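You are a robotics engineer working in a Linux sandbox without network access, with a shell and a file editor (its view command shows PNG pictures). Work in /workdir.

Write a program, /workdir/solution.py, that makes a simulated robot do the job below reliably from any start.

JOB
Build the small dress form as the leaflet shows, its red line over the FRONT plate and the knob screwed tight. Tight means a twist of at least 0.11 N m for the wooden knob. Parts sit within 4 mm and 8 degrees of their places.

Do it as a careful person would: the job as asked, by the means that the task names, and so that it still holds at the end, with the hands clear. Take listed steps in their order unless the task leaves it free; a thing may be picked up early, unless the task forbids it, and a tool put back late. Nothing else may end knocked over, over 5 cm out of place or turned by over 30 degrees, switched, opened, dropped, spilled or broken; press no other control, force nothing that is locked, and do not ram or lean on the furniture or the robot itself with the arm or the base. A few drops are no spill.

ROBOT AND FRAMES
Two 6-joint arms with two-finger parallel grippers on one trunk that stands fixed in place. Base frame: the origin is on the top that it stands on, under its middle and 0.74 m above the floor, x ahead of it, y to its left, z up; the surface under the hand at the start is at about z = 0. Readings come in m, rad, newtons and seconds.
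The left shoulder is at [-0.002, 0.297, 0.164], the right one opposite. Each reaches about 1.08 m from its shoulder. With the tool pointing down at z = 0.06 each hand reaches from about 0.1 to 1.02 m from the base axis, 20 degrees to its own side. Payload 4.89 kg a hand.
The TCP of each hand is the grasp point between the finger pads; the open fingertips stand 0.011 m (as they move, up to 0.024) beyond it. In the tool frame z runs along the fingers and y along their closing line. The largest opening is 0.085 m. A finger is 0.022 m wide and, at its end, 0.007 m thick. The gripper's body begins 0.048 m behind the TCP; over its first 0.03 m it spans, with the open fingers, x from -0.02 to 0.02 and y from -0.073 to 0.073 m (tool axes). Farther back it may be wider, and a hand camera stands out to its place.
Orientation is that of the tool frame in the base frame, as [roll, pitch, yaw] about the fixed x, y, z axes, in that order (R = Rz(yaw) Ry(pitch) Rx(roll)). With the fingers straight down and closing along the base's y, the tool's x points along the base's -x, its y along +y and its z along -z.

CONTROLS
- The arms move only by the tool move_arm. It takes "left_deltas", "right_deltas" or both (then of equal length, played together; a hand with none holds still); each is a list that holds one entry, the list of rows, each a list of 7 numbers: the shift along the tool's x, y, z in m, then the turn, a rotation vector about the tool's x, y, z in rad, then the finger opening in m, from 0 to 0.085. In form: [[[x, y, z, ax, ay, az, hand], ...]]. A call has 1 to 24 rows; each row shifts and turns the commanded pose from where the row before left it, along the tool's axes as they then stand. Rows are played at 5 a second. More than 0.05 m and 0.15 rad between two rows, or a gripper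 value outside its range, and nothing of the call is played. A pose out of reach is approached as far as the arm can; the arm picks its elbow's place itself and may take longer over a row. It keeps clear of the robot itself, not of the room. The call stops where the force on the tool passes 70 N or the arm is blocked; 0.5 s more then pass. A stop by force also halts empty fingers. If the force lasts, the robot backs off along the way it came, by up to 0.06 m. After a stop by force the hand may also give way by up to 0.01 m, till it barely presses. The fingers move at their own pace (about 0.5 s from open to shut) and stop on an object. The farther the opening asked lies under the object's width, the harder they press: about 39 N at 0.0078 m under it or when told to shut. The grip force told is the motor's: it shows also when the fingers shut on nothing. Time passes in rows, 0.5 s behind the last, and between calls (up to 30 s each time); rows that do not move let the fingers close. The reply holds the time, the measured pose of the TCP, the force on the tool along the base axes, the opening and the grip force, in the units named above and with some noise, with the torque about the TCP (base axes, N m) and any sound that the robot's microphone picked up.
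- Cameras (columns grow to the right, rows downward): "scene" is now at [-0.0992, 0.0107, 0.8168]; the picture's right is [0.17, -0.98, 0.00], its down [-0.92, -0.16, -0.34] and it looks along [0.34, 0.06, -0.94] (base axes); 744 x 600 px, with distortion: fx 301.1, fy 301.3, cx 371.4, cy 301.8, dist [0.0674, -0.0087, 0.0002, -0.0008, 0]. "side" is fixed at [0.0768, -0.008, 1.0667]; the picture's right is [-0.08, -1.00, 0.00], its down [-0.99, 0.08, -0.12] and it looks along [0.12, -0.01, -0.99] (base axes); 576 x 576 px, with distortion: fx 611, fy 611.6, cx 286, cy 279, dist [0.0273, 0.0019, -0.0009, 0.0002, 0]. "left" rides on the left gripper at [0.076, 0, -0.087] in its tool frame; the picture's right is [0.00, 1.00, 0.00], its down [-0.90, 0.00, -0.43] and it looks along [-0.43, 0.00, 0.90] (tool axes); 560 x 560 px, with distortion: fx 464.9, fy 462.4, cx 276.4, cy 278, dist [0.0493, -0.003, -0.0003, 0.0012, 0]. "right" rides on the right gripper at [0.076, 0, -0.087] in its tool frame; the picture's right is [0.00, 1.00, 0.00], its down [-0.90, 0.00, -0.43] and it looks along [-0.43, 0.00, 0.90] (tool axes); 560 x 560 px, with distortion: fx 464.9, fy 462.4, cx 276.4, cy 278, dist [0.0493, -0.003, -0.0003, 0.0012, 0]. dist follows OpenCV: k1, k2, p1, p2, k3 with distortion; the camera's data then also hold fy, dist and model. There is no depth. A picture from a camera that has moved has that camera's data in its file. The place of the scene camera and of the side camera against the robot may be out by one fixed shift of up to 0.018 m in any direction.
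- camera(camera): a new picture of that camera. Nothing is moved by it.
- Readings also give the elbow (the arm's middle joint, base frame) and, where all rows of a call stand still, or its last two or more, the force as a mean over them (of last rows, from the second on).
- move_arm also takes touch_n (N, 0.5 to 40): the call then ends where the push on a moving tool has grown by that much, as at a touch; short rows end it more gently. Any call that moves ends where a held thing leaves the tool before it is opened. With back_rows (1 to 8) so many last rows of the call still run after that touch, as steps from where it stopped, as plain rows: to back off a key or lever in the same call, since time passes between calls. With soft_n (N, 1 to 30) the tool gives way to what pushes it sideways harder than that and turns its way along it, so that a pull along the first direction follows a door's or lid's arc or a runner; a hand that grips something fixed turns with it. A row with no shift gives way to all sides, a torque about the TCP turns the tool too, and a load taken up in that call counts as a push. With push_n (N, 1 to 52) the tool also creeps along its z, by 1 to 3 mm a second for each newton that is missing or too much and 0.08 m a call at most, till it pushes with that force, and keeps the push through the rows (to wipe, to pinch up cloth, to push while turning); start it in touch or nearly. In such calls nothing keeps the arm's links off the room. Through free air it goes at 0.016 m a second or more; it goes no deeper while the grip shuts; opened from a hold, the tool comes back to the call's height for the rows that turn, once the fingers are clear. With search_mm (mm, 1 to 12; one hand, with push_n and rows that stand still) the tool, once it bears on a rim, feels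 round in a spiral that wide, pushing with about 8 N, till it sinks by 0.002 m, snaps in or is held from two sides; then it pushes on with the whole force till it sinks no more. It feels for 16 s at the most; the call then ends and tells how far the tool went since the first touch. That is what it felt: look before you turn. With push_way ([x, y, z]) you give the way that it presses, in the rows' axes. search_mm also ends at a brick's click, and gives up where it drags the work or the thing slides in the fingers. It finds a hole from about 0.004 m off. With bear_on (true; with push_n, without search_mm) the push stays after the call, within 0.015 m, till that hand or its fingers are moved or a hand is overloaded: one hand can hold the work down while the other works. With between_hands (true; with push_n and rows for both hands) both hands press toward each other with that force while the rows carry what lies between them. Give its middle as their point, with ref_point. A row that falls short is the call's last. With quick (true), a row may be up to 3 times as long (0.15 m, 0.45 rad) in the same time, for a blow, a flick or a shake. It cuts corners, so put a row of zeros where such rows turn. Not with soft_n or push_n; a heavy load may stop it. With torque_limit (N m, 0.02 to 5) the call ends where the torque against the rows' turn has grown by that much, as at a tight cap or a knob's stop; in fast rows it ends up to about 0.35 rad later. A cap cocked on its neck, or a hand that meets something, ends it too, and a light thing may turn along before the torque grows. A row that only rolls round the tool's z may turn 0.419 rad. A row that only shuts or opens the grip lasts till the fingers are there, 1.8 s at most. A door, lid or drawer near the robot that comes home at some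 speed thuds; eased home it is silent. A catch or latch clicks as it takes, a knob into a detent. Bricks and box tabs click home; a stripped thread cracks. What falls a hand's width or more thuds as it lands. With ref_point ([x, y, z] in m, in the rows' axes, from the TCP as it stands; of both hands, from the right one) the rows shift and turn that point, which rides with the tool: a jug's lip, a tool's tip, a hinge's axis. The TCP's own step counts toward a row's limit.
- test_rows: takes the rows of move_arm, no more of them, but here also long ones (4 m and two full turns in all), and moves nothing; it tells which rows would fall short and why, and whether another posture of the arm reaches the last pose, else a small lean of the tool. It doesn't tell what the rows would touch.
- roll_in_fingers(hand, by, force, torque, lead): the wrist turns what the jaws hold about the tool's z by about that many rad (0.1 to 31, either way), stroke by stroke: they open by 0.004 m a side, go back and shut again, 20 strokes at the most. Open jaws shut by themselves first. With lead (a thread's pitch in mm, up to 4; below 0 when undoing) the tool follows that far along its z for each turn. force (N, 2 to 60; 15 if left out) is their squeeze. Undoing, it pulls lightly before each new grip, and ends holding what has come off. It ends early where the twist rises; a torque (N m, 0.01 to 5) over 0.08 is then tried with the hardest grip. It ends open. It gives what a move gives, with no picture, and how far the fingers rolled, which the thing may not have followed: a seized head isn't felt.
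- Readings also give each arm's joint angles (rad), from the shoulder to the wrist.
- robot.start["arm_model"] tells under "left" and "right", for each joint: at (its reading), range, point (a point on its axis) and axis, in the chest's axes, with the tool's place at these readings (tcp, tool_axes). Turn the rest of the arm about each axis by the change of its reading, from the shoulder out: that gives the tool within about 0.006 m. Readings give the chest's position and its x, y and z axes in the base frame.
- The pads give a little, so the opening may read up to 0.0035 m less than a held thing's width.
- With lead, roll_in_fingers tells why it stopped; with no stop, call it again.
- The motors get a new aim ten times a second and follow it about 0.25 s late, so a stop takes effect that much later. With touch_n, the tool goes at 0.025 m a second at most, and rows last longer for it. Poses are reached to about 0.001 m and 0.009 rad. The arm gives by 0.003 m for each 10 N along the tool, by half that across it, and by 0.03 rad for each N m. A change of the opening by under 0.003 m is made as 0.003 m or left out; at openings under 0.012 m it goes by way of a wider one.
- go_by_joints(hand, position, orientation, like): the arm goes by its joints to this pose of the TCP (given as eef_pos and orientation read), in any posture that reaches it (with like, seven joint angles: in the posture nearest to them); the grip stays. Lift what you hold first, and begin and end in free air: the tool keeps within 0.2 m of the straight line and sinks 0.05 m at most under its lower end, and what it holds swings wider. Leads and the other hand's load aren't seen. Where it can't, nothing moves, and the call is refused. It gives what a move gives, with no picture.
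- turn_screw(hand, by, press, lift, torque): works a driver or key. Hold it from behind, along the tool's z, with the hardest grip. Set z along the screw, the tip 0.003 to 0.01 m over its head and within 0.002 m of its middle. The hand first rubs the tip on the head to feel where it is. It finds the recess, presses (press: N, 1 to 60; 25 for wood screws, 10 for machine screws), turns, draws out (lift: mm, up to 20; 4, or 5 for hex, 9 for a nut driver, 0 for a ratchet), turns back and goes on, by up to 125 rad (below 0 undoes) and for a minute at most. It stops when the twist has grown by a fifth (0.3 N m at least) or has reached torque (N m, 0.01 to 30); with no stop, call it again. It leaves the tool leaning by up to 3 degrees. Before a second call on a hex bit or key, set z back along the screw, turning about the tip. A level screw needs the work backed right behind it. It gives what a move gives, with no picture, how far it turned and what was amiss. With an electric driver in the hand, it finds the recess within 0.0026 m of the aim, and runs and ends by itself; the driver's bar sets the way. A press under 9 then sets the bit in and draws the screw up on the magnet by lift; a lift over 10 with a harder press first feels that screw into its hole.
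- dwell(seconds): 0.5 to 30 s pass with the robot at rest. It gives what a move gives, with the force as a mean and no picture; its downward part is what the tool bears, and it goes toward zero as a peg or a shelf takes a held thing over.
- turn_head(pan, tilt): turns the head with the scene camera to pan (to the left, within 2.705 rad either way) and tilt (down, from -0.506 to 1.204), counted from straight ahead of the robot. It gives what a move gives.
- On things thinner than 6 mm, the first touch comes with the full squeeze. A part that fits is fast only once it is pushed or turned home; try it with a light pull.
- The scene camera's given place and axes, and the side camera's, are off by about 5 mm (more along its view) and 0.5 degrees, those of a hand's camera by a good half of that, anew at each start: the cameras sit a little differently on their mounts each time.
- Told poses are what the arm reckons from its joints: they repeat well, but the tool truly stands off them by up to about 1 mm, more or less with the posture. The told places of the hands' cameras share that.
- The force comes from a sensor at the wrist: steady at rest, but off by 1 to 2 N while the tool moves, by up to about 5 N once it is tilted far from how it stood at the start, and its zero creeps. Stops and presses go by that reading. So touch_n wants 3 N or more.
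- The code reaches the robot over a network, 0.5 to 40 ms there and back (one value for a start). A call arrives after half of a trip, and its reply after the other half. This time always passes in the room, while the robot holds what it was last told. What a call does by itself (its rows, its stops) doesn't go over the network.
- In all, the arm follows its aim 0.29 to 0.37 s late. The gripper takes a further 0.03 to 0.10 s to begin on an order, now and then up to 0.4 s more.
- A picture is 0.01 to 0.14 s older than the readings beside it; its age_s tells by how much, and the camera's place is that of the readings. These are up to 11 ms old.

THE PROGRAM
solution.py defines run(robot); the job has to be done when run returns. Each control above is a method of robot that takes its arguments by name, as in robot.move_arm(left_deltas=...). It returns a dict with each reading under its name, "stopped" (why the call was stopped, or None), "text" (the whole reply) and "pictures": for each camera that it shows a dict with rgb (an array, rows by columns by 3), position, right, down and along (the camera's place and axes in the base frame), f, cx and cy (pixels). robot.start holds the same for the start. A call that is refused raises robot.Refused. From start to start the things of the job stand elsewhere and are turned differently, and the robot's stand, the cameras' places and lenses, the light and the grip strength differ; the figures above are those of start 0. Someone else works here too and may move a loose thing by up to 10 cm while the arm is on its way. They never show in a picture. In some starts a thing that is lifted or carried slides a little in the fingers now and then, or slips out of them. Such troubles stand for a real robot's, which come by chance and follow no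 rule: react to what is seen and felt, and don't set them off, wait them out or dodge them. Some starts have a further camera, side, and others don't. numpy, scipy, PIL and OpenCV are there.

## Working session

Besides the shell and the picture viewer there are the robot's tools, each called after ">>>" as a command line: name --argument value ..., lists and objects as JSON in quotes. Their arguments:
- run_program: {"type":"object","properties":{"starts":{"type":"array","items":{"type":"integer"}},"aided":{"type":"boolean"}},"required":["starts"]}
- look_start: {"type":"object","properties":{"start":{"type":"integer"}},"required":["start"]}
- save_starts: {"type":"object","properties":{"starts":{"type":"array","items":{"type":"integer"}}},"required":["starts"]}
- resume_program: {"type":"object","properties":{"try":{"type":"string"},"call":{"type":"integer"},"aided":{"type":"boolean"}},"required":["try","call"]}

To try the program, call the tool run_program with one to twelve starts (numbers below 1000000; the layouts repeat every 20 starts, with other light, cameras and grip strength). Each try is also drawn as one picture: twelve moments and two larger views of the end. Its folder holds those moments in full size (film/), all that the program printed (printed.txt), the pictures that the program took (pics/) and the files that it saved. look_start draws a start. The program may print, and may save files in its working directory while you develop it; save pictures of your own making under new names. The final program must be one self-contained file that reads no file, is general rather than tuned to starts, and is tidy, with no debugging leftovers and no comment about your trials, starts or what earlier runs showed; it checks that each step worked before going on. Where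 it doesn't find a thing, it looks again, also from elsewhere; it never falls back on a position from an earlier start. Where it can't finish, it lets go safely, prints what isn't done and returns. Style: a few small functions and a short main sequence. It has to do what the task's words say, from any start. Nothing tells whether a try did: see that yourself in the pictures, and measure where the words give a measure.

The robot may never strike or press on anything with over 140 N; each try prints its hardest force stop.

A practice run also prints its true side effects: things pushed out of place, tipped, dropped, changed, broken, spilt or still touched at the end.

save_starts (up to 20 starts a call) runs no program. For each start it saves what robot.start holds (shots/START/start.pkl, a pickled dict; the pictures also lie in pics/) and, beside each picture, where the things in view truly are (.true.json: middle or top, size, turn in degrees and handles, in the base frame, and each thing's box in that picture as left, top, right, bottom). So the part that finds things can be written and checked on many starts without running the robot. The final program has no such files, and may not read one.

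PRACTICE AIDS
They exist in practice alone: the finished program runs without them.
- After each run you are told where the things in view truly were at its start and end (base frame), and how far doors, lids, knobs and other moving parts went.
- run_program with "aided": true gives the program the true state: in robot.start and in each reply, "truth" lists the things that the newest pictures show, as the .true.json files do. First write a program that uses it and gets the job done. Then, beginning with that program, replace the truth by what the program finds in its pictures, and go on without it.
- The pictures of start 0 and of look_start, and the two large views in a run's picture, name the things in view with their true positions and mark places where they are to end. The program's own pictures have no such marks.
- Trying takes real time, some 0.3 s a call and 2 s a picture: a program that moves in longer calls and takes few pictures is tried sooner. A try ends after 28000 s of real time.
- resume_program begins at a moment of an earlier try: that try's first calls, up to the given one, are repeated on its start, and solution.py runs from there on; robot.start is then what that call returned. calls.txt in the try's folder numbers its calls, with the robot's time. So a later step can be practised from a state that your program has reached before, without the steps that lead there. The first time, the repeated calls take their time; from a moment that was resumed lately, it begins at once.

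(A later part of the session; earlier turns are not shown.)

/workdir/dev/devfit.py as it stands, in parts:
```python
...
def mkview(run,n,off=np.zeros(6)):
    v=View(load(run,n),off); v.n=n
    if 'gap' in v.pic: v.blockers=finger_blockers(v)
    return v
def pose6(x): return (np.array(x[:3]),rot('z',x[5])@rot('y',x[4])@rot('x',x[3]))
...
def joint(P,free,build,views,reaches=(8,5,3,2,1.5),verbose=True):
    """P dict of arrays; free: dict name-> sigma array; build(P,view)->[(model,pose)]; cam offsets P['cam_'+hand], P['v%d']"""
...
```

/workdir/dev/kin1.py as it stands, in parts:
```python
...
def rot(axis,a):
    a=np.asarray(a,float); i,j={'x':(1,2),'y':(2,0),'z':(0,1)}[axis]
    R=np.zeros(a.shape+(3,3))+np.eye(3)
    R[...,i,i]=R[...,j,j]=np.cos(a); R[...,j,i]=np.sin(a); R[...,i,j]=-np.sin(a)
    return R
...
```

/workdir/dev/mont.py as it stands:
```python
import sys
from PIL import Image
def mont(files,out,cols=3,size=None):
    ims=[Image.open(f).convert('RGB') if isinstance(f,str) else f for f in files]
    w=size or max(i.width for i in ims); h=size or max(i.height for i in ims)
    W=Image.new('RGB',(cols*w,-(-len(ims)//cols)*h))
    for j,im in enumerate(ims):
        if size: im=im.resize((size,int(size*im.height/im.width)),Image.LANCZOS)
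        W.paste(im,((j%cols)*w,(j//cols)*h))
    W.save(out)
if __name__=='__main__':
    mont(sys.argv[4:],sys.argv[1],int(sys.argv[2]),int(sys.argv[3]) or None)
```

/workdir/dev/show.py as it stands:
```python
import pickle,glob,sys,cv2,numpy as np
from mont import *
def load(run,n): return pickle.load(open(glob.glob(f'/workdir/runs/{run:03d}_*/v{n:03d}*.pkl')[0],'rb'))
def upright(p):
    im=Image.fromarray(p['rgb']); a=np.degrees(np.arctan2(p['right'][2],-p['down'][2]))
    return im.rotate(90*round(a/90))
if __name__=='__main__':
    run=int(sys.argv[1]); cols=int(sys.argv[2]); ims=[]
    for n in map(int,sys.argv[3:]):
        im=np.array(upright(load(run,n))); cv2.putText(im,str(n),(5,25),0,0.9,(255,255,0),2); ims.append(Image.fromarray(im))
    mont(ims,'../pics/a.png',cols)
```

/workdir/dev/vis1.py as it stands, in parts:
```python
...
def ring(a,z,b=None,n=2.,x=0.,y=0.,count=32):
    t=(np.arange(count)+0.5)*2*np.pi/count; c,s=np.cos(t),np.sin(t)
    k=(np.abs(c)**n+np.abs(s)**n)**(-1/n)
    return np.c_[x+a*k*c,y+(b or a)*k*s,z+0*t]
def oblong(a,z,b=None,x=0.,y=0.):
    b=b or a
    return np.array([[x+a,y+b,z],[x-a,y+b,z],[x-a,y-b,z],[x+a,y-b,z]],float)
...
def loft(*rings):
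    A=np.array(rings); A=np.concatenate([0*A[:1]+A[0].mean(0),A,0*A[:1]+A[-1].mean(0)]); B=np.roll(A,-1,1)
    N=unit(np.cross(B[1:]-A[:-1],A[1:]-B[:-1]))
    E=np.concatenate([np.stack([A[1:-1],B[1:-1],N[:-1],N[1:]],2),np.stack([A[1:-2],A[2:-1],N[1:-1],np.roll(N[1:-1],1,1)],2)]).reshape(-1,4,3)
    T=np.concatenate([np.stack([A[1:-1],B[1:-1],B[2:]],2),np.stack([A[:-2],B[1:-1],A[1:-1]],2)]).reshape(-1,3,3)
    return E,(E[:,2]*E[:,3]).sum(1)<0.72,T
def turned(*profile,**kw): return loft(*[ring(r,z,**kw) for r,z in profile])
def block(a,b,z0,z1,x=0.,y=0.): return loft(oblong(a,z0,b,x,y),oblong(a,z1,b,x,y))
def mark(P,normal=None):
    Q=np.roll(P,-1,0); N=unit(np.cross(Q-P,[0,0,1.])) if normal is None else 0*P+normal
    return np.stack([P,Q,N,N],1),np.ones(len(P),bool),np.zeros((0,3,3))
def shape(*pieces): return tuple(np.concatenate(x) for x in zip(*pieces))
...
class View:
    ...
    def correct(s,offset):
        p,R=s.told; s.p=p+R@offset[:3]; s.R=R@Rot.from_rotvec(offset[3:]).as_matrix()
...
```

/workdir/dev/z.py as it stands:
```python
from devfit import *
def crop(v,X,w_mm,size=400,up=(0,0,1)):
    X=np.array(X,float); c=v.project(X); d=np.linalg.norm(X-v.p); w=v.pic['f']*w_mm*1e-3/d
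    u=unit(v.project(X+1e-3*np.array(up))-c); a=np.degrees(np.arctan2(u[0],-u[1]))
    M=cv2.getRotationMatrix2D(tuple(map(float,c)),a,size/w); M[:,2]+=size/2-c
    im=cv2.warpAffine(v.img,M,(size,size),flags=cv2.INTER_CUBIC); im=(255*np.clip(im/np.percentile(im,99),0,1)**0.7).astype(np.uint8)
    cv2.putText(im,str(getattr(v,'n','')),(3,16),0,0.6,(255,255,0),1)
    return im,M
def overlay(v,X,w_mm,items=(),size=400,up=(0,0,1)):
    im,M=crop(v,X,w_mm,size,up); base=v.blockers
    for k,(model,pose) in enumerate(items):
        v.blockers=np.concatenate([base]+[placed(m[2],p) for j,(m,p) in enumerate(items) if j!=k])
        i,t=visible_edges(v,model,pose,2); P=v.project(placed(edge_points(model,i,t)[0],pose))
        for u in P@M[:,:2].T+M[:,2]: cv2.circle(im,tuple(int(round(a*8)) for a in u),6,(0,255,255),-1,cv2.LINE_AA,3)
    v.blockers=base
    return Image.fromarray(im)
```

View /workdir/pics/a.png

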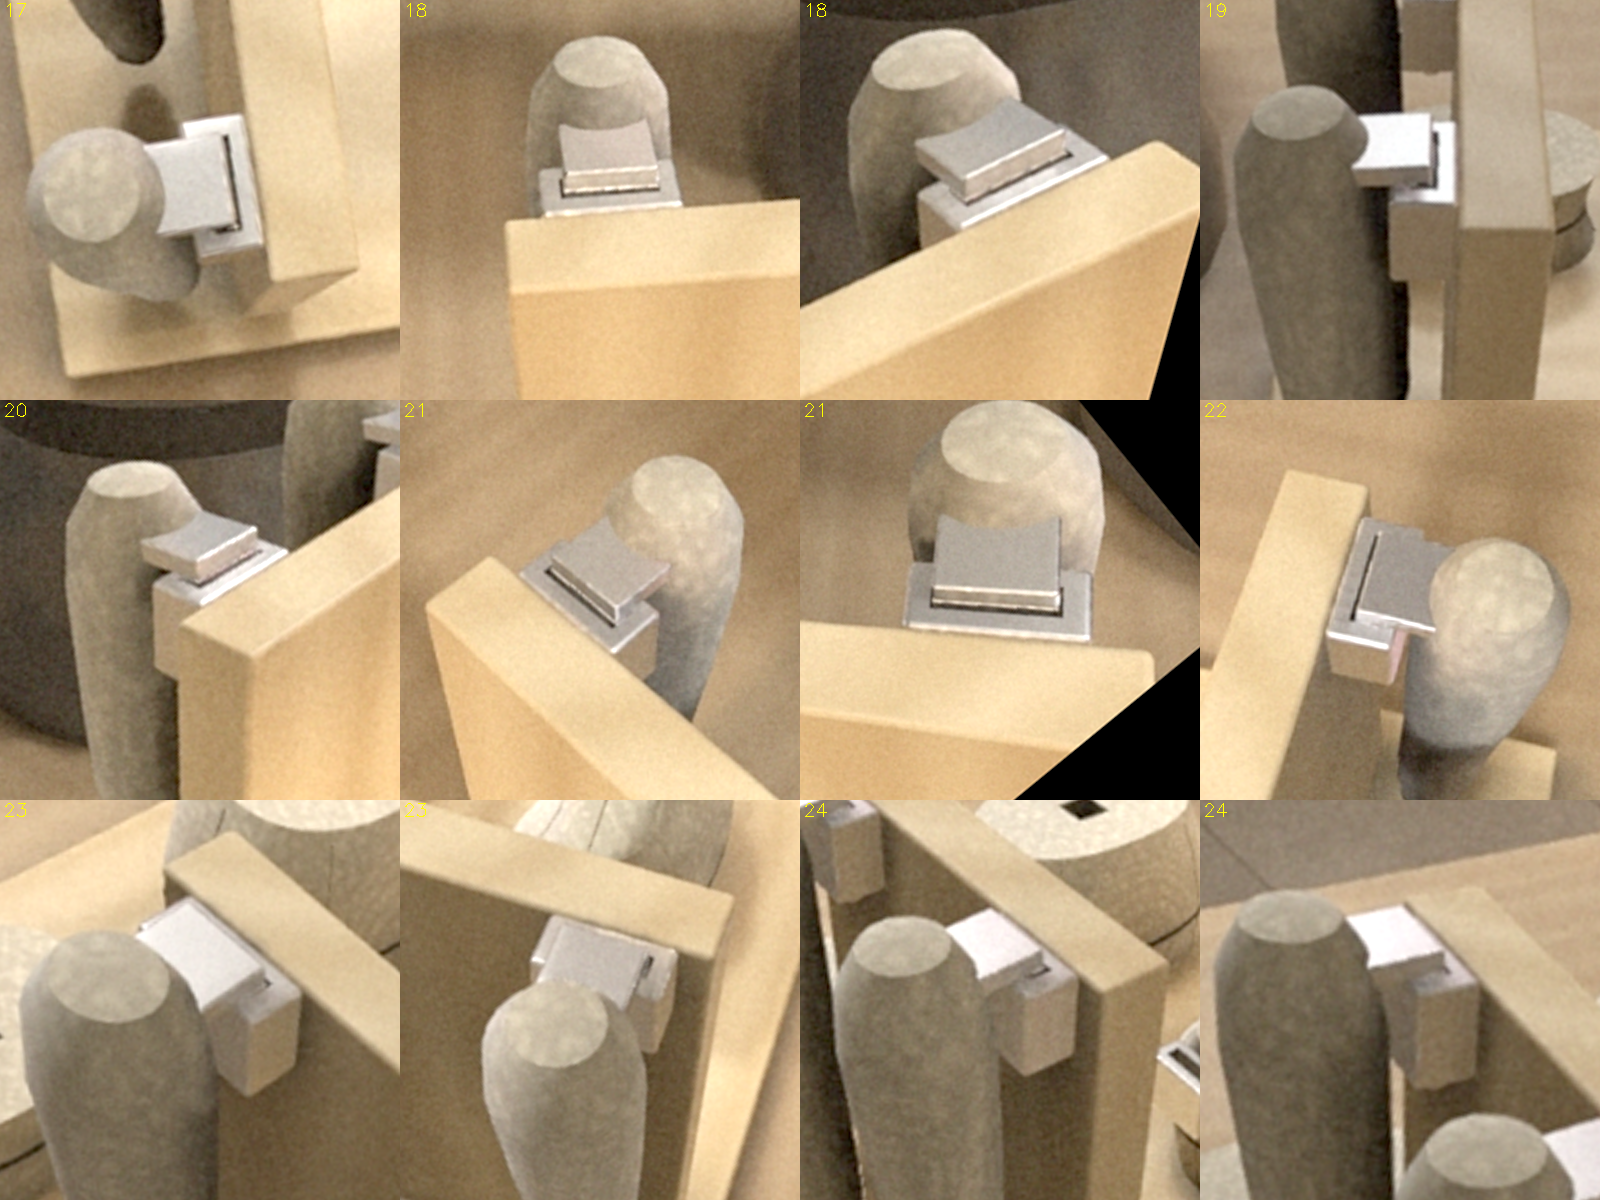

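```bash
cd /workdir/dev; cat > f3.py <<'E'
from z import *
import pickle
mm=1e-3
P1=pickle.load(open('P1.pkl','rb'))
def rack(s):
    x,y,a,b,H, bx,y1,y2,ba,bb,z0,z1,ia,ib,ix=s
    return shape(block(.105,.1,0,.008),block(a,b,0.008,H,x,y),*[p for yy in(y1,y2) for p in(block(ba,bb,z0,z1,bx,yy),mark(oblong(ia,z1,ib,ix,yy),UP))])
def arm(s,h):
    x0,b,z0,z1=h
    return shape(turned(*s.reshape(-1,2),count=24),block((-0.007-x0)/2,b,z0,z1,(x0-0.007)/2))
d=np.radians
P=dict(cam_left=P1['cam_left'],board=P1['board'],s_rack=np.array([55,54,5,40,134,64,28.5,79.5,3.8,8.2,116,130,1.6,6.5,64.5])*mm,
  s_arm=np.array([(4.5,-122),(5.5,-115),(7,-80),(9,-50),(10.3,-20),(10,-8),(6,0)]).ravel()*mm,s_hook=np.array([-17.5,6,-13,-10])*mm,
  a1=[0.1585,-0.308,0.144,0,d(4),d(-95)],a2=[0.2095,-0.313,0.144,0,d(4),d(-95)])
views=[mkview(5,n) for n in range(17,25)]
def build(P): return [(rack(P['s_rack']),pose6(P['board']),None)]+[(arm(P['s_arm'],P['s_hook']),pose6(P[a]),None) for a in('a1','a2')]
if __name__=='__main__':
  free=dict(s_rack=np.array([3,3,2,3,0,0,0,0,0,0,0,0,0,0,0])*mm,a1=[2e-3,2e-3,1e-3,.02,.02,0],a2=[2e-3,2e-3,1e-3,.02,.02,0])
  P=joint(P,free,build,views,(16,12,8,6))
  it=[i[:2] for i in build(P)]; V={v.n:v for v in views}
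  a2=[0.21,-0.30,0.128]; a1=[0.159,-0.295,0.128]
  mont([overlay(V[n],X,w,it) for n,X,w in[(17,a2,55),(18,a1,55),(19,a2,55),(20,a2,55),(21,a1,55),(23,a1,55),(19,[.2,-.3,.08],170),(24,[.2,-.3,.08],170)]],'../pics/a.png',4)
E
python3 f3.py
```

```text
median |r| 0.70 n=6456
   s_rack [55.98, 53.1, 5.82, 38.74, 134.0, 64.0, 28.5, 79.5, 3.8, 8.2, 116.0, 130.0, 1.6, 6.5, 64.5]
   a1 [158.41, -308.92, 141.65, -13.89, 58.53, -1658.06]
   a2 [207.66, -313.43, 141.85, 22.33, 61.19, -1658.06]
```

View /workdir/pics/a.png

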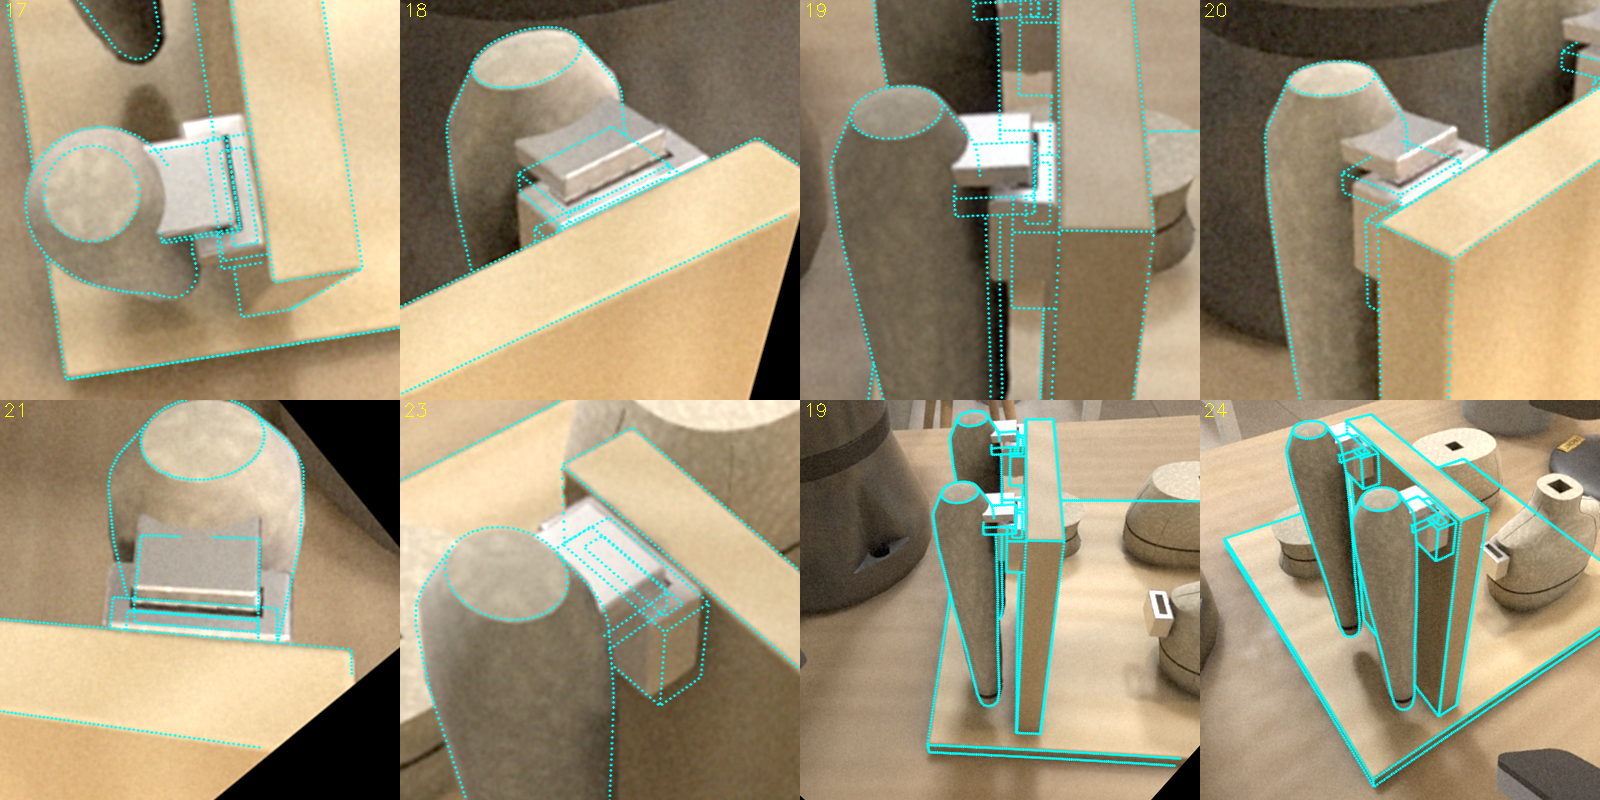

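```bash
cd /workdir/dev; cat > f3b.py <<'E'
from f3 import *
P.update(s_rack=np.array([56,53.1,5.9,38.8,134,66.5,28,78,4.3,8.8,117,132,1.6,6.5,66.5])*mm,s_hook=np.array([-17.5,6,-9,-6])*mm,a1=[0.1584,-0.3089,0.1417,0,.06,d(-95)],a2=[0.2077,-0.3134,0.1417,0,.06,d(-95)])
free=dict(s_rack=np.array([1,1,1,1,0,2,2,2,1,1,2,2,.5,.5,1])*mm,a1=[2e-3,2e-3,1e-3,.02,.02,0.02],a2=[2e-3,2e-3,1e-3,.02,.02,0.02],s_hook=1e-3,s_arm=np.array([1,1,1,2,1,0,1,0,1,3,1,1,1,0])*mm)
P=joint(P,free,build,views,(6,5,4,3),False)
for v in views: P['v%d'%v.n]=np.zeros(3); free['v%d'%v.n]=5e-4
P=joint(P,free,build,views,(3,2,1.5))
pickle.dump(P,open('P3.pkl','wb'))
it=[i[:2] for i in build(P)]; V={v.n:v for v in views}
a2=[0.21,-0.30,0.128]; a1=[0.159,-0.295,0.128]
mont([overlay(V[n],X,w,it) for n,X,w in[(17,a2,45),(18,a1,45),(19,a2,45),(20,a2,45),(21,a1,45),(23,a1,45),(24,a2,45),(24,[.21,-.3,.05],90)]],'../pics/a.png',4)
E
python3 f3b.py
```

```text
median |r| 0.24 n=6662
   s_rack [56.36, 53.18, 5.82, 38.86, 134.0, 66.92, 28.34, 78.36, 4.28, 8.81, 120.58, 134.13, 0.38, 6.09, 65.67]
   a1 [158.45, -309.35, 141.75, -3.42, 62.65, -1650.35]
   a2 [207.86, -313.7, 141.75, 19.76, 62.22, -1655.28]
   s_hook [-17.14, 5.79, -8.29, -5.24]
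   s_arm [5.08, -119.97, 6.91, -112.28, 8.39, -80.0, 9.45, -50.0, 10.7, -16.84, 9.59, -6.13, 6.06, 0.0]
   v17 [0.2, -0.24, 0.21]
   v18 [0.11, -0.36, 0.42]
   v19 [0.35, -0.52, -0.08]
   v20 [0.2, -0.29, 0.03]
   v21 [0.12, -0.55, 0.42]
   v22 [0.02, -0.4, 0.32]
   v23 [-0.18, -0.35, 0.29]
   v24 [0.38, 0.03, -0.06]
```

View /workdir/pics/a.png

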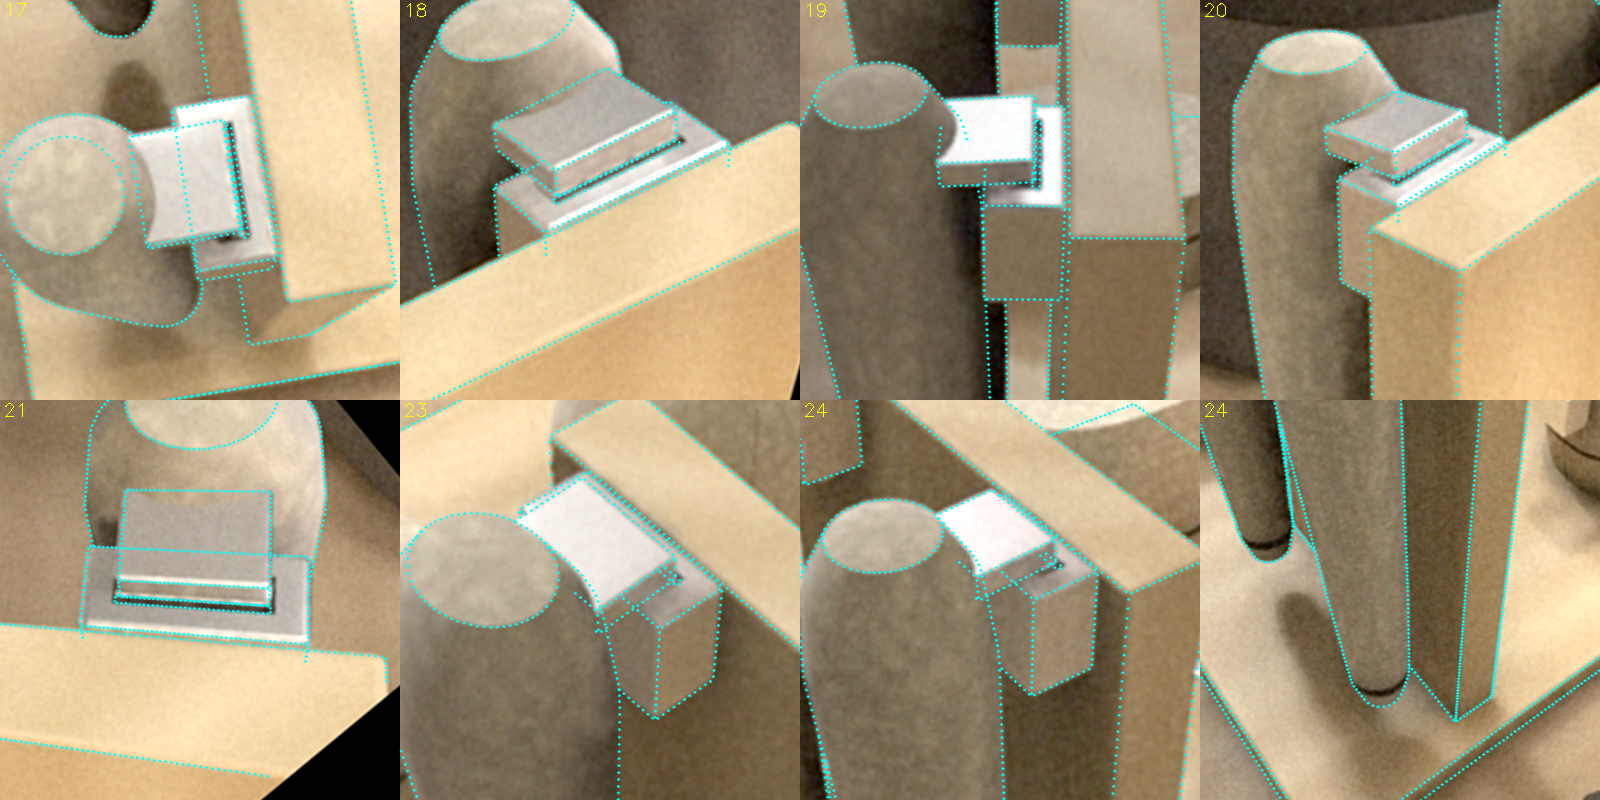

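```bash
cd /workdir/dev; cat > f4.py <<'E'
from z import *
import pickle
mm=1e-3
P1=pickle.load(open('P1.pkl','rb'))
def body(s,n=2.4): return loft(*[ring(a,z,b,n,0,y) for a,b,y,z in s.reshape(-1,4)])
def tape(s,n=2.4):
    a,b,y,z=s; return shape(mark(ring(a,z-.0008,b,n,0,y)),mark(ring(a,z+.0008,b,n,0,y)))
def hip(P): return shape(body(P['s_hip']),mark(oblong(.0053,.05),UP))
def waist(P): return shape(body(P['s_waist']),mark(oblong(.0053,.028),UP))
def bust(P):
    s=P['s_bust'].reshape(-1,4); sx,z0,z1,ia,ib=P['s_br']
    return shape(loft(*[ring(a,z,b,2.4 if z<.062 else 2,0,y) for a,b,y,z in s]),mark(oblong(.0053,.076),UP),*[p for k in(-1,1) for p in(block(.0043,.0088,z0,z1,k*sx),mark(oblong(ia,z1,ib,k*sx),UP))])
P=dict(cam_left=P1['cam_left'],hip=P1['hip'],waist=P1['waist'],bust=P1['bust'],
 s_hip=np.array([(41,26,0,0),(43,27,0,12),(42,26.5,0,24),(38.5,24.5,0,38),(33.2,22,0,50)]).ravel()*mm,
 s_waist=np.array([(33,22,0,0),(30,20,0,8),(29,19.5,0,14),(30,20,0,20),(32.1,21.4,0,28)]).ravel()*mm,
 s_bust=np.array([(32,21.4,0,0),(35,23,0,12),(38,24,-1,26),(39,23,-1,40),(39,18,0,50),(32,14,0,57),(14,13,0,64),(12.5,12.5,0,76)]).ravel()*mm,s_br=np.array([42.7,36,50,1.8,6.3])*mm)
views=[mkview(5,n) for n in [5,9,10,11,12,13,14,15,16,17,19,20,23,24]]
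def build(P): return [(hip(P),pose6(P['hip']),[5,9,10,11,12,13,14,15,19]),(waist(P),pose6(P['waist']),[9,10,11,15,16,20]),(bust(P),pose6(P['bust']),[9,10,11,12,13,14,17,19,24])]
if __name__=='__main__':
  for v in views: v.correct(P['cam_left'])
  it=[i[:2] for i in build(P)]; V={v.n:v for v in views}
  c=lambda k,z:np.array(P[k][:3])+[0,0,z]
  mont([overlay(V[n],c(k,z),w,it) for n,k,z,w in[(10,'hip',.025,110),(11,'hip',.025,110),(14,'hip',.025,110),(16,'waist',.014,90),(12,'bust',.05,120),(13,'bust',.04,120),(14,'bust',.04,120),(24,'bust',.04,120)]],'../pics/a.png',4)
E
python3 f4.py
```

```text
(no output)
```

View /workdir/pics/a.png

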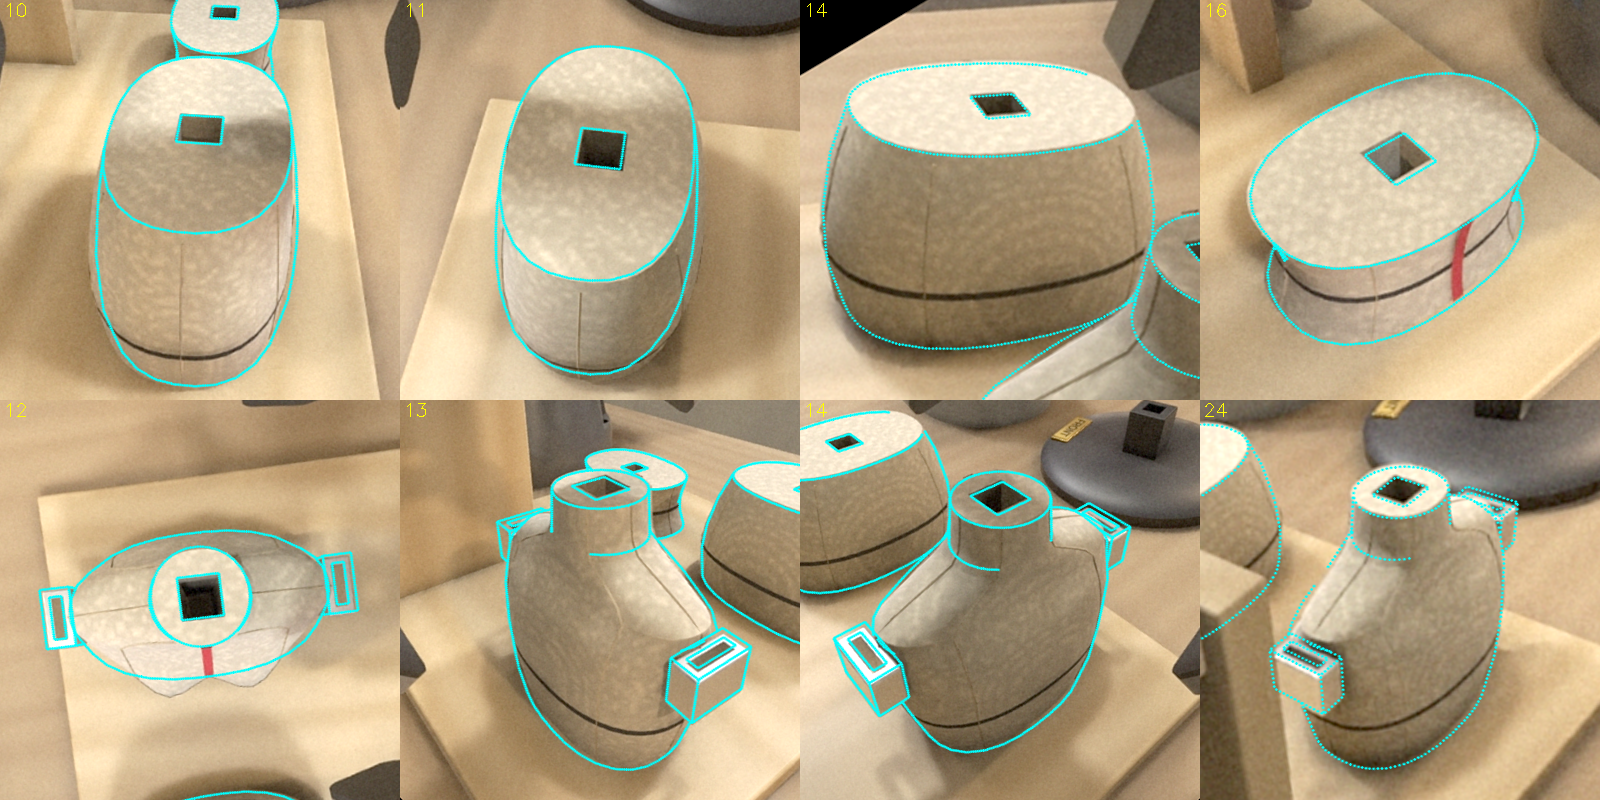

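```bash
cd /workdir/dev; cat > f4b.py <<'E'
from f4 import *
P['s_hip']=np.array([(41,26,1,0),(43,27,2.3,12),(42,26.5,2,24),(38.5,24.5,1,38),(33.2,22,0,50)]).ravel()*mm
f=lambda n,last:np.array([(2,2,2,0)]*(n-1)+[last]).ravel()*mm
free=dict(s_hip=f(5,(1,1,0,0)),s_waist=f(5,(1,1,0,0)),s_bust=f(8,(1,1,0,0)),s_br=1e-3,**{k:[1e-3,1e-3,0,0,0,.02] for k in('hip','waist','bust')})
P=joint(P,free,build,views,(6,5,4,3),False)
for v in views: P['v%d'%v.n]=np.zeros(3); free['v%d'%v.n]=5e-4
P=joint(P,free,build,views,(3,2,2,1.5),False)
for k in('s_hip','s_waist','s_bust'): print(k,np.round(P[k].reshape(-1,4)*1000,1).tolist())
print(P['s_br']*1000)
pickle.dump(P,open('P4.pkl','wb'))
E
python3 f4b.py; ls -la ../runs/002_start15 ../runs/005_start2 | head -30; cat e1.py; tail -5 ../runs/005_start2/calls.txt; python3 show.py 5 3 3 4 5 6 7 8;python3 -c "
from PIL import Image; im=Image.open('../pics/a.png'); im.resize((1200,800),Image.LANCZOS).save('../pics/a.png')"
```

```text
s_hip [[42.3, 25.8, 0.9, 0.0], [43.4, 27.0, 1.1, 12.0], [42.6, 26.8, 1.6, 24.0], [38.8, 24.8, 1.1, 38.0], [33.2, 21.9, 0.0, 50.0]]
s_waist [[33.2, 21.9, 0.4, 0.0], [29.9, 19.2, 0.8, 8.0], [28.2, 19.9, -0.1, 14.0], [29.5, 20.1, 0.2, 20.0], [32.1, 21.4, 0.0, 28.0]]
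s_bust [[32.3, 21.5, -0.8, 0.0], [34.9, 24.0, -1.4, 12.0], [37.5, 24.4, -0.7, 26.0], [38.4, 21.2, 0.6, 40.0], [39.7, 16.0, 0.4, 50.0], [32.9, 14.8, 3.2, 57.0], [12.9, 14.0, 0.6, 64.0], [12.4, 12.7, 0.0, 76.0]]
[42.66879704 34.10685046 47.90543396  1.81993938  6.32287093]
../runs/002_start15:
total 788
drwxr-xr-x 4 agent agent   4096 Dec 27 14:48 .
drwxr-xr-x 6 agent agent   4096 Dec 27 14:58 ..
-rw-r--r-- 1 agent agent    231 Jan  1  1970 calls.txt
drwxr-xr-x 2 agent agent   4096 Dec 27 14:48 film
-rw-r--r-- 1 agent agent 774737 Jan  1  1970 film.png
drwxr-xr-x 2 agent agent   4096 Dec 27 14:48 pics
-rw-r--r-- 1 agent agent   2273 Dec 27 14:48 printed.txt
-rw-r--r-- 1 agent agent   2243 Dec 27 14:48 solution.py

../runs/005_start2:
total 40396
drwxr-xr-x 4 agent agent    4096 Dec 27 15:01 .
drwxr-xr-x 6 agent agent    4096 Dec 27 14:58 ..
-rw-r--r-- 1 agent agent    1805 Jan  1  1970 calls.txt
drwxr-xr-x 2 agent agent    4096 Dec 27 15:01 film
-rw-r--r-- 1 agent agent 1127834 Jan  1  1970 film.png
drwxr-xr-x 2 agent agent    4096 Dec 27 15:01 pics
-rw-r--r-- 1 agent agent    5821 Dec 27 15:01 printed.txt
-rw-r--r-- 1 agent agent   12618 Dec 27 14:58 solution.py
-rw-r--r-- 1 agent agent  997502 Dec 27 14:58 v001_side_.pkl
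-rw-r--r-- 1 agent agent 1341375 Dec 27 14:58 v002_scene_.pkl
-rw-r--r-- 1 agent agent  943499 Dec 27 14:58 v003_left_foot.pkl
-rw-r--r-- 1 agent agent  943499 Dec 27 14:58 v004_left_foot.pkl
-rw-r--r-- 1 agent agent  943499 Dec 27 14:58 v005_left_foot.pkl
-rw-r--r-- 1 agent agent  943499 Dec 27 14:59 v006_left_foot.pkl
-rw-r--r-- 1 agent agent  943499 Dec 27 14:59 v007_left_foot.pkl
-rw-r--r-- 1 agent agent  943499 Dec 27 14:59 v008_left_foot.pkl
-rw-r--r-- 1 agent agent  943499 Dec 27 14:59 v009_left_hip.pkl
def run(robot):
    b=B(robot)
    print(robot.start.keys())
    R=Ry(-0.5)@DOWN
    r=b.move('left',[0.27,0.1,0.3],R); print(r['text'])
    r=robot.camera(camera='left'); print(r.keys()); print(r['text'])
    for y,z,x in [(0.1,0.24,0.3),(-0.1,0.24,0.3),(-0.1,0.16,0.26),(0.1,0.16,0.26)]:
        b.move('left',[x,y,z],R); b.snap('left')
    b.snap('side'); b.snap('scene')
    p,R0=b.pose('left')
    rows=b.rows('left',[0.069,0.293,0.1],DOWN,step=1,turn=1)
    r=robot.test_rows(left_deltas=[rows]); print(r.keys()); print(r['text'])
    rows=b.rows('right',[0.069,0.293,0.1],Rz(1.57)@DOWN,step=1,turn=3)
    r=robot.test_rows(right_deltas=[rows]); print(r['text'])
94 196.6 s move_arm
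95 198.2 s move_arm
96 198.2 s camera
97 202.0 s move_arm
98 202.0 s camera
```

View /workdir/pics/a.png

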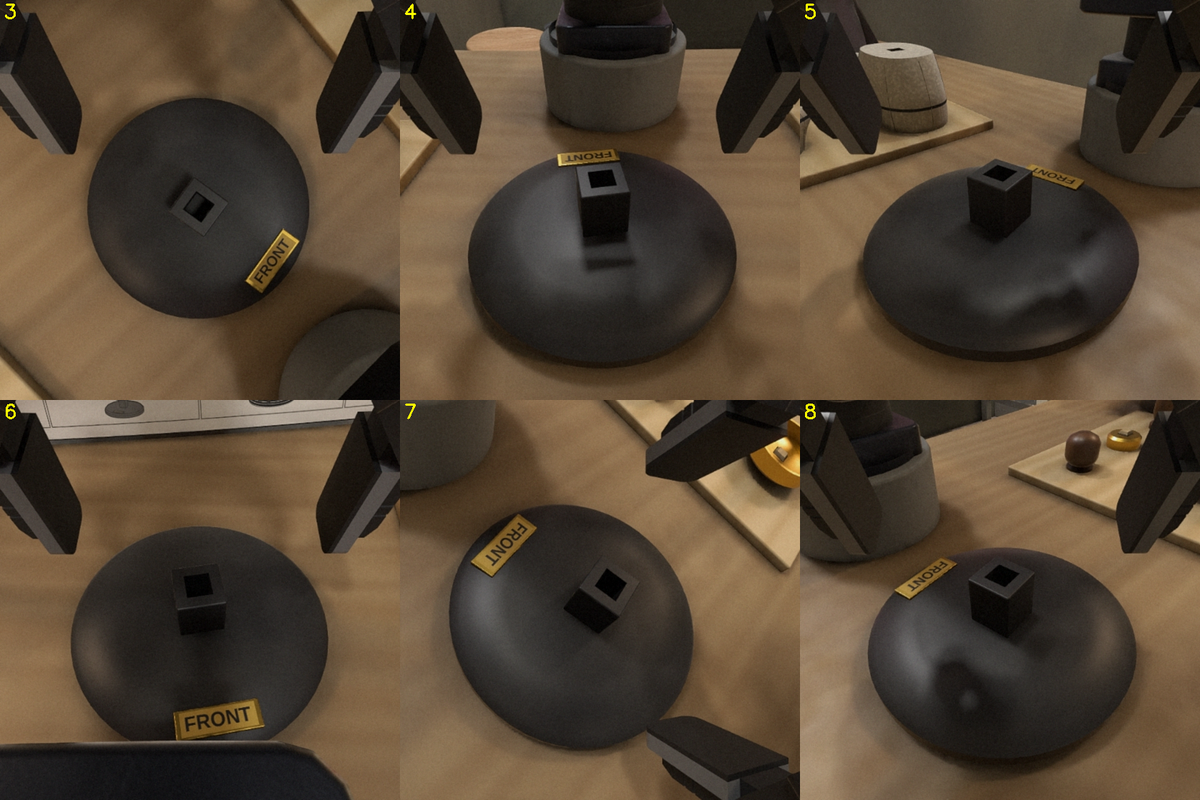

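```bash
cd /workdir/dev; cat > f5.py <<'E'
from z import *
import json,pickle
def prism(pts,a):
    r=lambda x:np.array([[x,y,z] for y,z in pts])
    return loft(r(-a),r(a))
def shot(n,c):
    s=pickle.load(open(f'../shots/{n}/start.pkl','rb')); p=s['pictures'][c]; p['cam']=c; v=View(p); v.n=n
    return v,{t['name']:t for t in json.load(open(f'../shots/{n}/pics/000_scene.true.json'))['things']}
if __name__=='__main__':
  m=prism([(-.0965,0),(.0965,0),(.0965,.265)],.21)
  ims=[]
  for n,c in[(2,'scene'),(2,'side'),(0,'side'),(5,'scene')]:
    v,T=shot(n,c); t=T['dress form leaflet']; pose=(np.array(t['centre'])*[1,1,0],rot('z',np.radians(t['yaw'])))
    ims.append(overlay(v,t['centre'],700,[(m,pose)],up=(1,0,0)))
  t=dict(centre=[0.388,0.001,0.133],yaw=-84); pose=(np.array(t['centre'])*[1,1,0],rot('z',np.radians(t['yaw'])))
  for n in (17,22,23,6):
    v=mkview(5,n); ims.append(overlay(v,v.p+v.R[:,2]*.2,250,[(m,pose)],up=(1,0,0)))
  mont(ims,'../pics/a.png',4)
E
python3 f5.py; cat ../runs/005_start2/printed.txt | head -70 | cut -c1-130
```

```text
['iron foot', 'square pole', 'pin dish', 'wooden column', 'hip piece', 'waist piece', 'bust piece', 'neck plate', 'arm', 'arm', 'w
go right [1.35 0.   0.3  0.3  1.57 0.  ] c 0.039 0.008 3 21 3.2s err 0.007 [ 0.6 -0.3  0.1]
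[-0.0231, -0.1803, 0.7216] [-3.14, -0.002, -1.794] [0.0, -0.0001, 0.164] [[1.0, 0.0, 0.0], [0.0, 1.0, 0.0], [0.0, 0.0, 1.0]]
[-0.0231, -0.1803, 0.7216] [-3.14, -0.002, -1.794] [0.0, -0.0001, 0.164] [[1.0, 0.0, 0.0], [0.0, 1.0, 0.0], [0.0, 0.0, 1.0]]
[-0.0231, -0.1803, 0.7216] [-3.14, -0.002, -1.794] [0.0, -0.0001, 0.164] [[1.0, 0.0, 0.0], [0.0, 1.0, 0.0], [0.0, 0.0, 1.0]]
go left [0.99 0.29 1.91 1.78 1.47 0.2 ] c -0.015 0.047 2 12 1.6s err 0.003 [-0.2  0.   0.4]
no view foot -1.5707963267948966 0.7853981633974483
go left [ 0.9   0.13  2.19  2.1   1.3  -2.27] c 0.048 0.037 2 23 2.7s err 0.008 [-0.3 -0.3  0.3]
go left [ 0.72  0.02  2.45  2.44  1.06 -1.64] c 0.037 0.034 2 9 1.5s err 0.007 [ 0.  -0.1 -0.3]
no view foot -0.7853981633974483 0.8726646259971648
go left [1.1  0.09 2.28 2.41 1.64 1.09] c 0.033 0.016 7 25 3.9s err 0.008 [ 0.5 -0.1  0.5]
go left [0.95 0.23 2.05 1.93 1.43 1.78] c 0.017 0.022 3 11 1.3s err 0.003 [-0.4 -0.   0.2]
go left [ 1.02  0.22  2.04  1.93  1.49 -2.92] c 0.022 0.035 2 42 5.5s err 0.005 [-0.4  0.  -0.9]
go left [ 1.47  0.56  1.51  1.8   1.91 -0.85] c 0.034 0.024 4 20 3.1s err 0.005 [-1.2  1.4  0.2]
go left [ 1.23  0.3   2.11  2.73  1.46 -0.32] c 0.024 0.018 3 23 3.6s err 0.004 [-0.1 -0.5  0.6]
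no view hip 3.141592653589793 0.7853981633974483
no view hip -2.356194490192345 0.6108652381980153
no view hip -0.7853981633974483 0.8726646259971648
no view hip 0.0 1.0471975511965976
go left [1.29 0.4  1.79 2.1  1.59 2.86] c 0.018 0.018 5 34 5.5s err 0.002 [-0.   0.3 -0.1]
no view hip 2.356194490192345 0.7853981633974483
go left [ 1.22  0.68  1.23  1.51  1.71 -0.32] c 0.018 0.015 5 30 3.8s err 0.003 [-0.1 -0.9 -0.5]
no view bust -1.5707963267948966 0.7853981633974483
no view bust 3.141592653589793 0.7853981633974483
go left [ 0.86  0.52  1.68  1.86  0.94 -0.97] c 0.015 0.018 3 10 1.5s err 0.008 [-0.   0.6  1.1]
no view bust -0.7853981633974483 0.8726646259971648
no view bust 0.0 1.0471975511965976
no view bust 1.5707963267948966 1.0471975511965976
go left [0.95 0.56 1.52 1.66 1.19 2.55] c 0.018 0.017 3 32 5.0s err 0.006 [ 0.1 -0.1 -0.9]
go left [1.29 0.45 1.97 2.86 1.45 2.88] c 0.016 0.018 4 16 2.7s err 0.007 [-0.1 -0.3  0.6]
no view waist -1.5707963267948966 0.7853981633974483
no view waist 3.141592653589793 0.7853981633974483
no view waist -2.356194490192345 0.6108652381980153
go left [1.4  0.56 1.67 2.44 1.72 0.6 ] c 0.019 0.019 4 24 3.9s err 0.003 [-0.2 -0.5 -0.4]
no view waist 0.0 1.0471975511965976
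no view waist 1.5707963267948966 1.0471975511965976
no view waist 2.356194490192345 0.7853981633974483
go left [1.   0.74 0.97 1.47 1.19 0.95] c 0.019 0.046 5 16 2.5s err 0.007 [0.7 0.9 0.9]
go left [0.96 0.51 1.54 2.25 1.05 0.11] c 0.047 0.034 2 11 1.8s err 0.005 [-0.3 -0.7 -0.5]
go left [ 1.08  1.19  0.12  0.81  1.34 -1.45] c 0.032 0.034 2 16 2.4s err 0.005 [-0.1  0.3  0.3]
go left [ 0.92  0.73  1.11  1.55  0.92 -0.89] c 0.034 0.035 2 11 1.7s err 0.006 [-0.  -0.4 -0.4]
go left [1.19 0.54 1.4  2.18 1.67 0.4 ] c 0.034 0.022 3 13 2.2s err 0.008 [0.3 0.3 0.3]
go left [1.18 0.63 1.18 1.85 1.64 1.17] c 0.022 0.030 2 9 1.2s err 0.003 [ 0.3  0.3 -0.1]
go left [1.07 0.86 0.76 1.29 1.39 1.9 ] c 0.030 0.031 2 10 1.2s err 0.004 [-1.   0.2 -0.1]
go left [0.94 1.1  0.43 0.8  1.02 1.7 ] c 0.031 0.037 2 7 1.1s err 0.004 [ 1.1  0.2 -0.1]
go left [ 1.35 -0.4   0.9   0.5   1.57  0.  ] c 0.038 0.060 5 32 5.2s err 0.003 [0.5 0.2 0. ]
go right [0.99 0.53 1.63 1.92 1.2  0.94] c 0.008 0.038 4 30 5.5s err 0.006 [-2.5  2.2  0.3]
go right [0.92 0.44 2.09 2.78 0.99 0.08] c 0.035 0.019 3 12 2.0s err 0.007 [0.  0.  0.3]
go right [ 1.05  0.79  1.21  1.38  1.22 -1.56] c 0.020 0.017 4 17 2.4s err 0.005 [-0.2  0.3  0.3]
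go right [ 0.9   0.44  2.04  2.57  0.88 -1.43] c 0.018 0.026 4 15 2.2s err 0.005 [ 0.  -1.  -0.1]
go right [ 1.39  0.54  1.79  2.46  2.04 -0.11] c 0.026 0.023 4 14 2.3s err 0.003 [0.4 0.8 0.2]
go right [ 1.57  0.58  1.66  2.26  2.01 -1.57] c 0.023 0.019 3 17 2.7s err 0.002 [-0.2 -0.4 -0. ]
no view neck 1.5707963267948966 0.6981317007977318
no view neck 3.141592653589793 0.6108652381980153
go right [ 1.09  0.5   2.04  2.78  0.92 -1.18] c 0.019 0.015 4 18 2.4s err 0.006 [-0.5 -0.1 -0.5]
go right [1.56 0.62 1.64 2.3  2.06 0.07] c 0.015 0.017 3 20 2.3s err 0.002 [0.3 0.1 0.1]
go right [ 1.5   0.56  1.75  2.65  1.87 -2.42] c 0.017 0.023 3 23 2.2s err 0.007 [ 0.3 -0.4 -0. ]
go right [ 1.33  0.56  1.79  2.76  1.47 -0.22] c 0.022 0.030 2 22 0.6s err 2.092 [-22.  -18.9   3.7]
no view col 3.141592653589793 0.6108652381980153
no view col 2.356194490192345 0.4363323129985824
go right [1.31 0.54 1.88 2.9  1.48 1.24] c 0.023 0.016 4 34 1.1s err 3.544 [-36.6  -3.6  10.2]
go right [ 1.51  0.57  1.54  1.83  1.9  -0.81] c 0.023 0.040 3 15 2.1s err 0.003 [-0.4 -0.2  1.2]
no view knob 1.5707963267948966 0.6981317007977318
go right [ 1.12  0.44  1.83  2.02  1.11 -2.08] c 0.042 0.033 4 13 1.2s err 0.009 [ 0.5  0.3 -0.2]
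go right [ 1.03  0.36  2.22  2.78  0.9  -1.26] c 0.033 0.034 2 9 1.3s err 0.007 [-0.7 -0.7 -0.3]
go right [1.24 0.34 2.27 3.08 1.45 1.18] c 0.033 0.018 3 23 3.0s err 0.006 [ 0.4  0.1 -0.2]
go right [1.02 0.38 1.34 1.82 1.13 1.77] c 0.018 0.055 3 16 1.7s err 0.002 [-0.2  0.2  0.2]
go right [0.88 0.34 1.78 2.54 0.69 0.88] c 0.054 0.043 2 12 1.0s err 0.005 [ 0.5 -0.3 -0. ]
go right [0.86 0.45 1.46 1.61 0.57 2.5 ] c 0.042 0.043 2 21 2.8s err 0.002 [ 0.   0.1 -0.3]
go right [ 0.87  0.72  1.02  0.98  0.55 -0.64] c 0.043 0.038 2 29 3.5s err 0.005 [-0.3  0.2  0.5]
```

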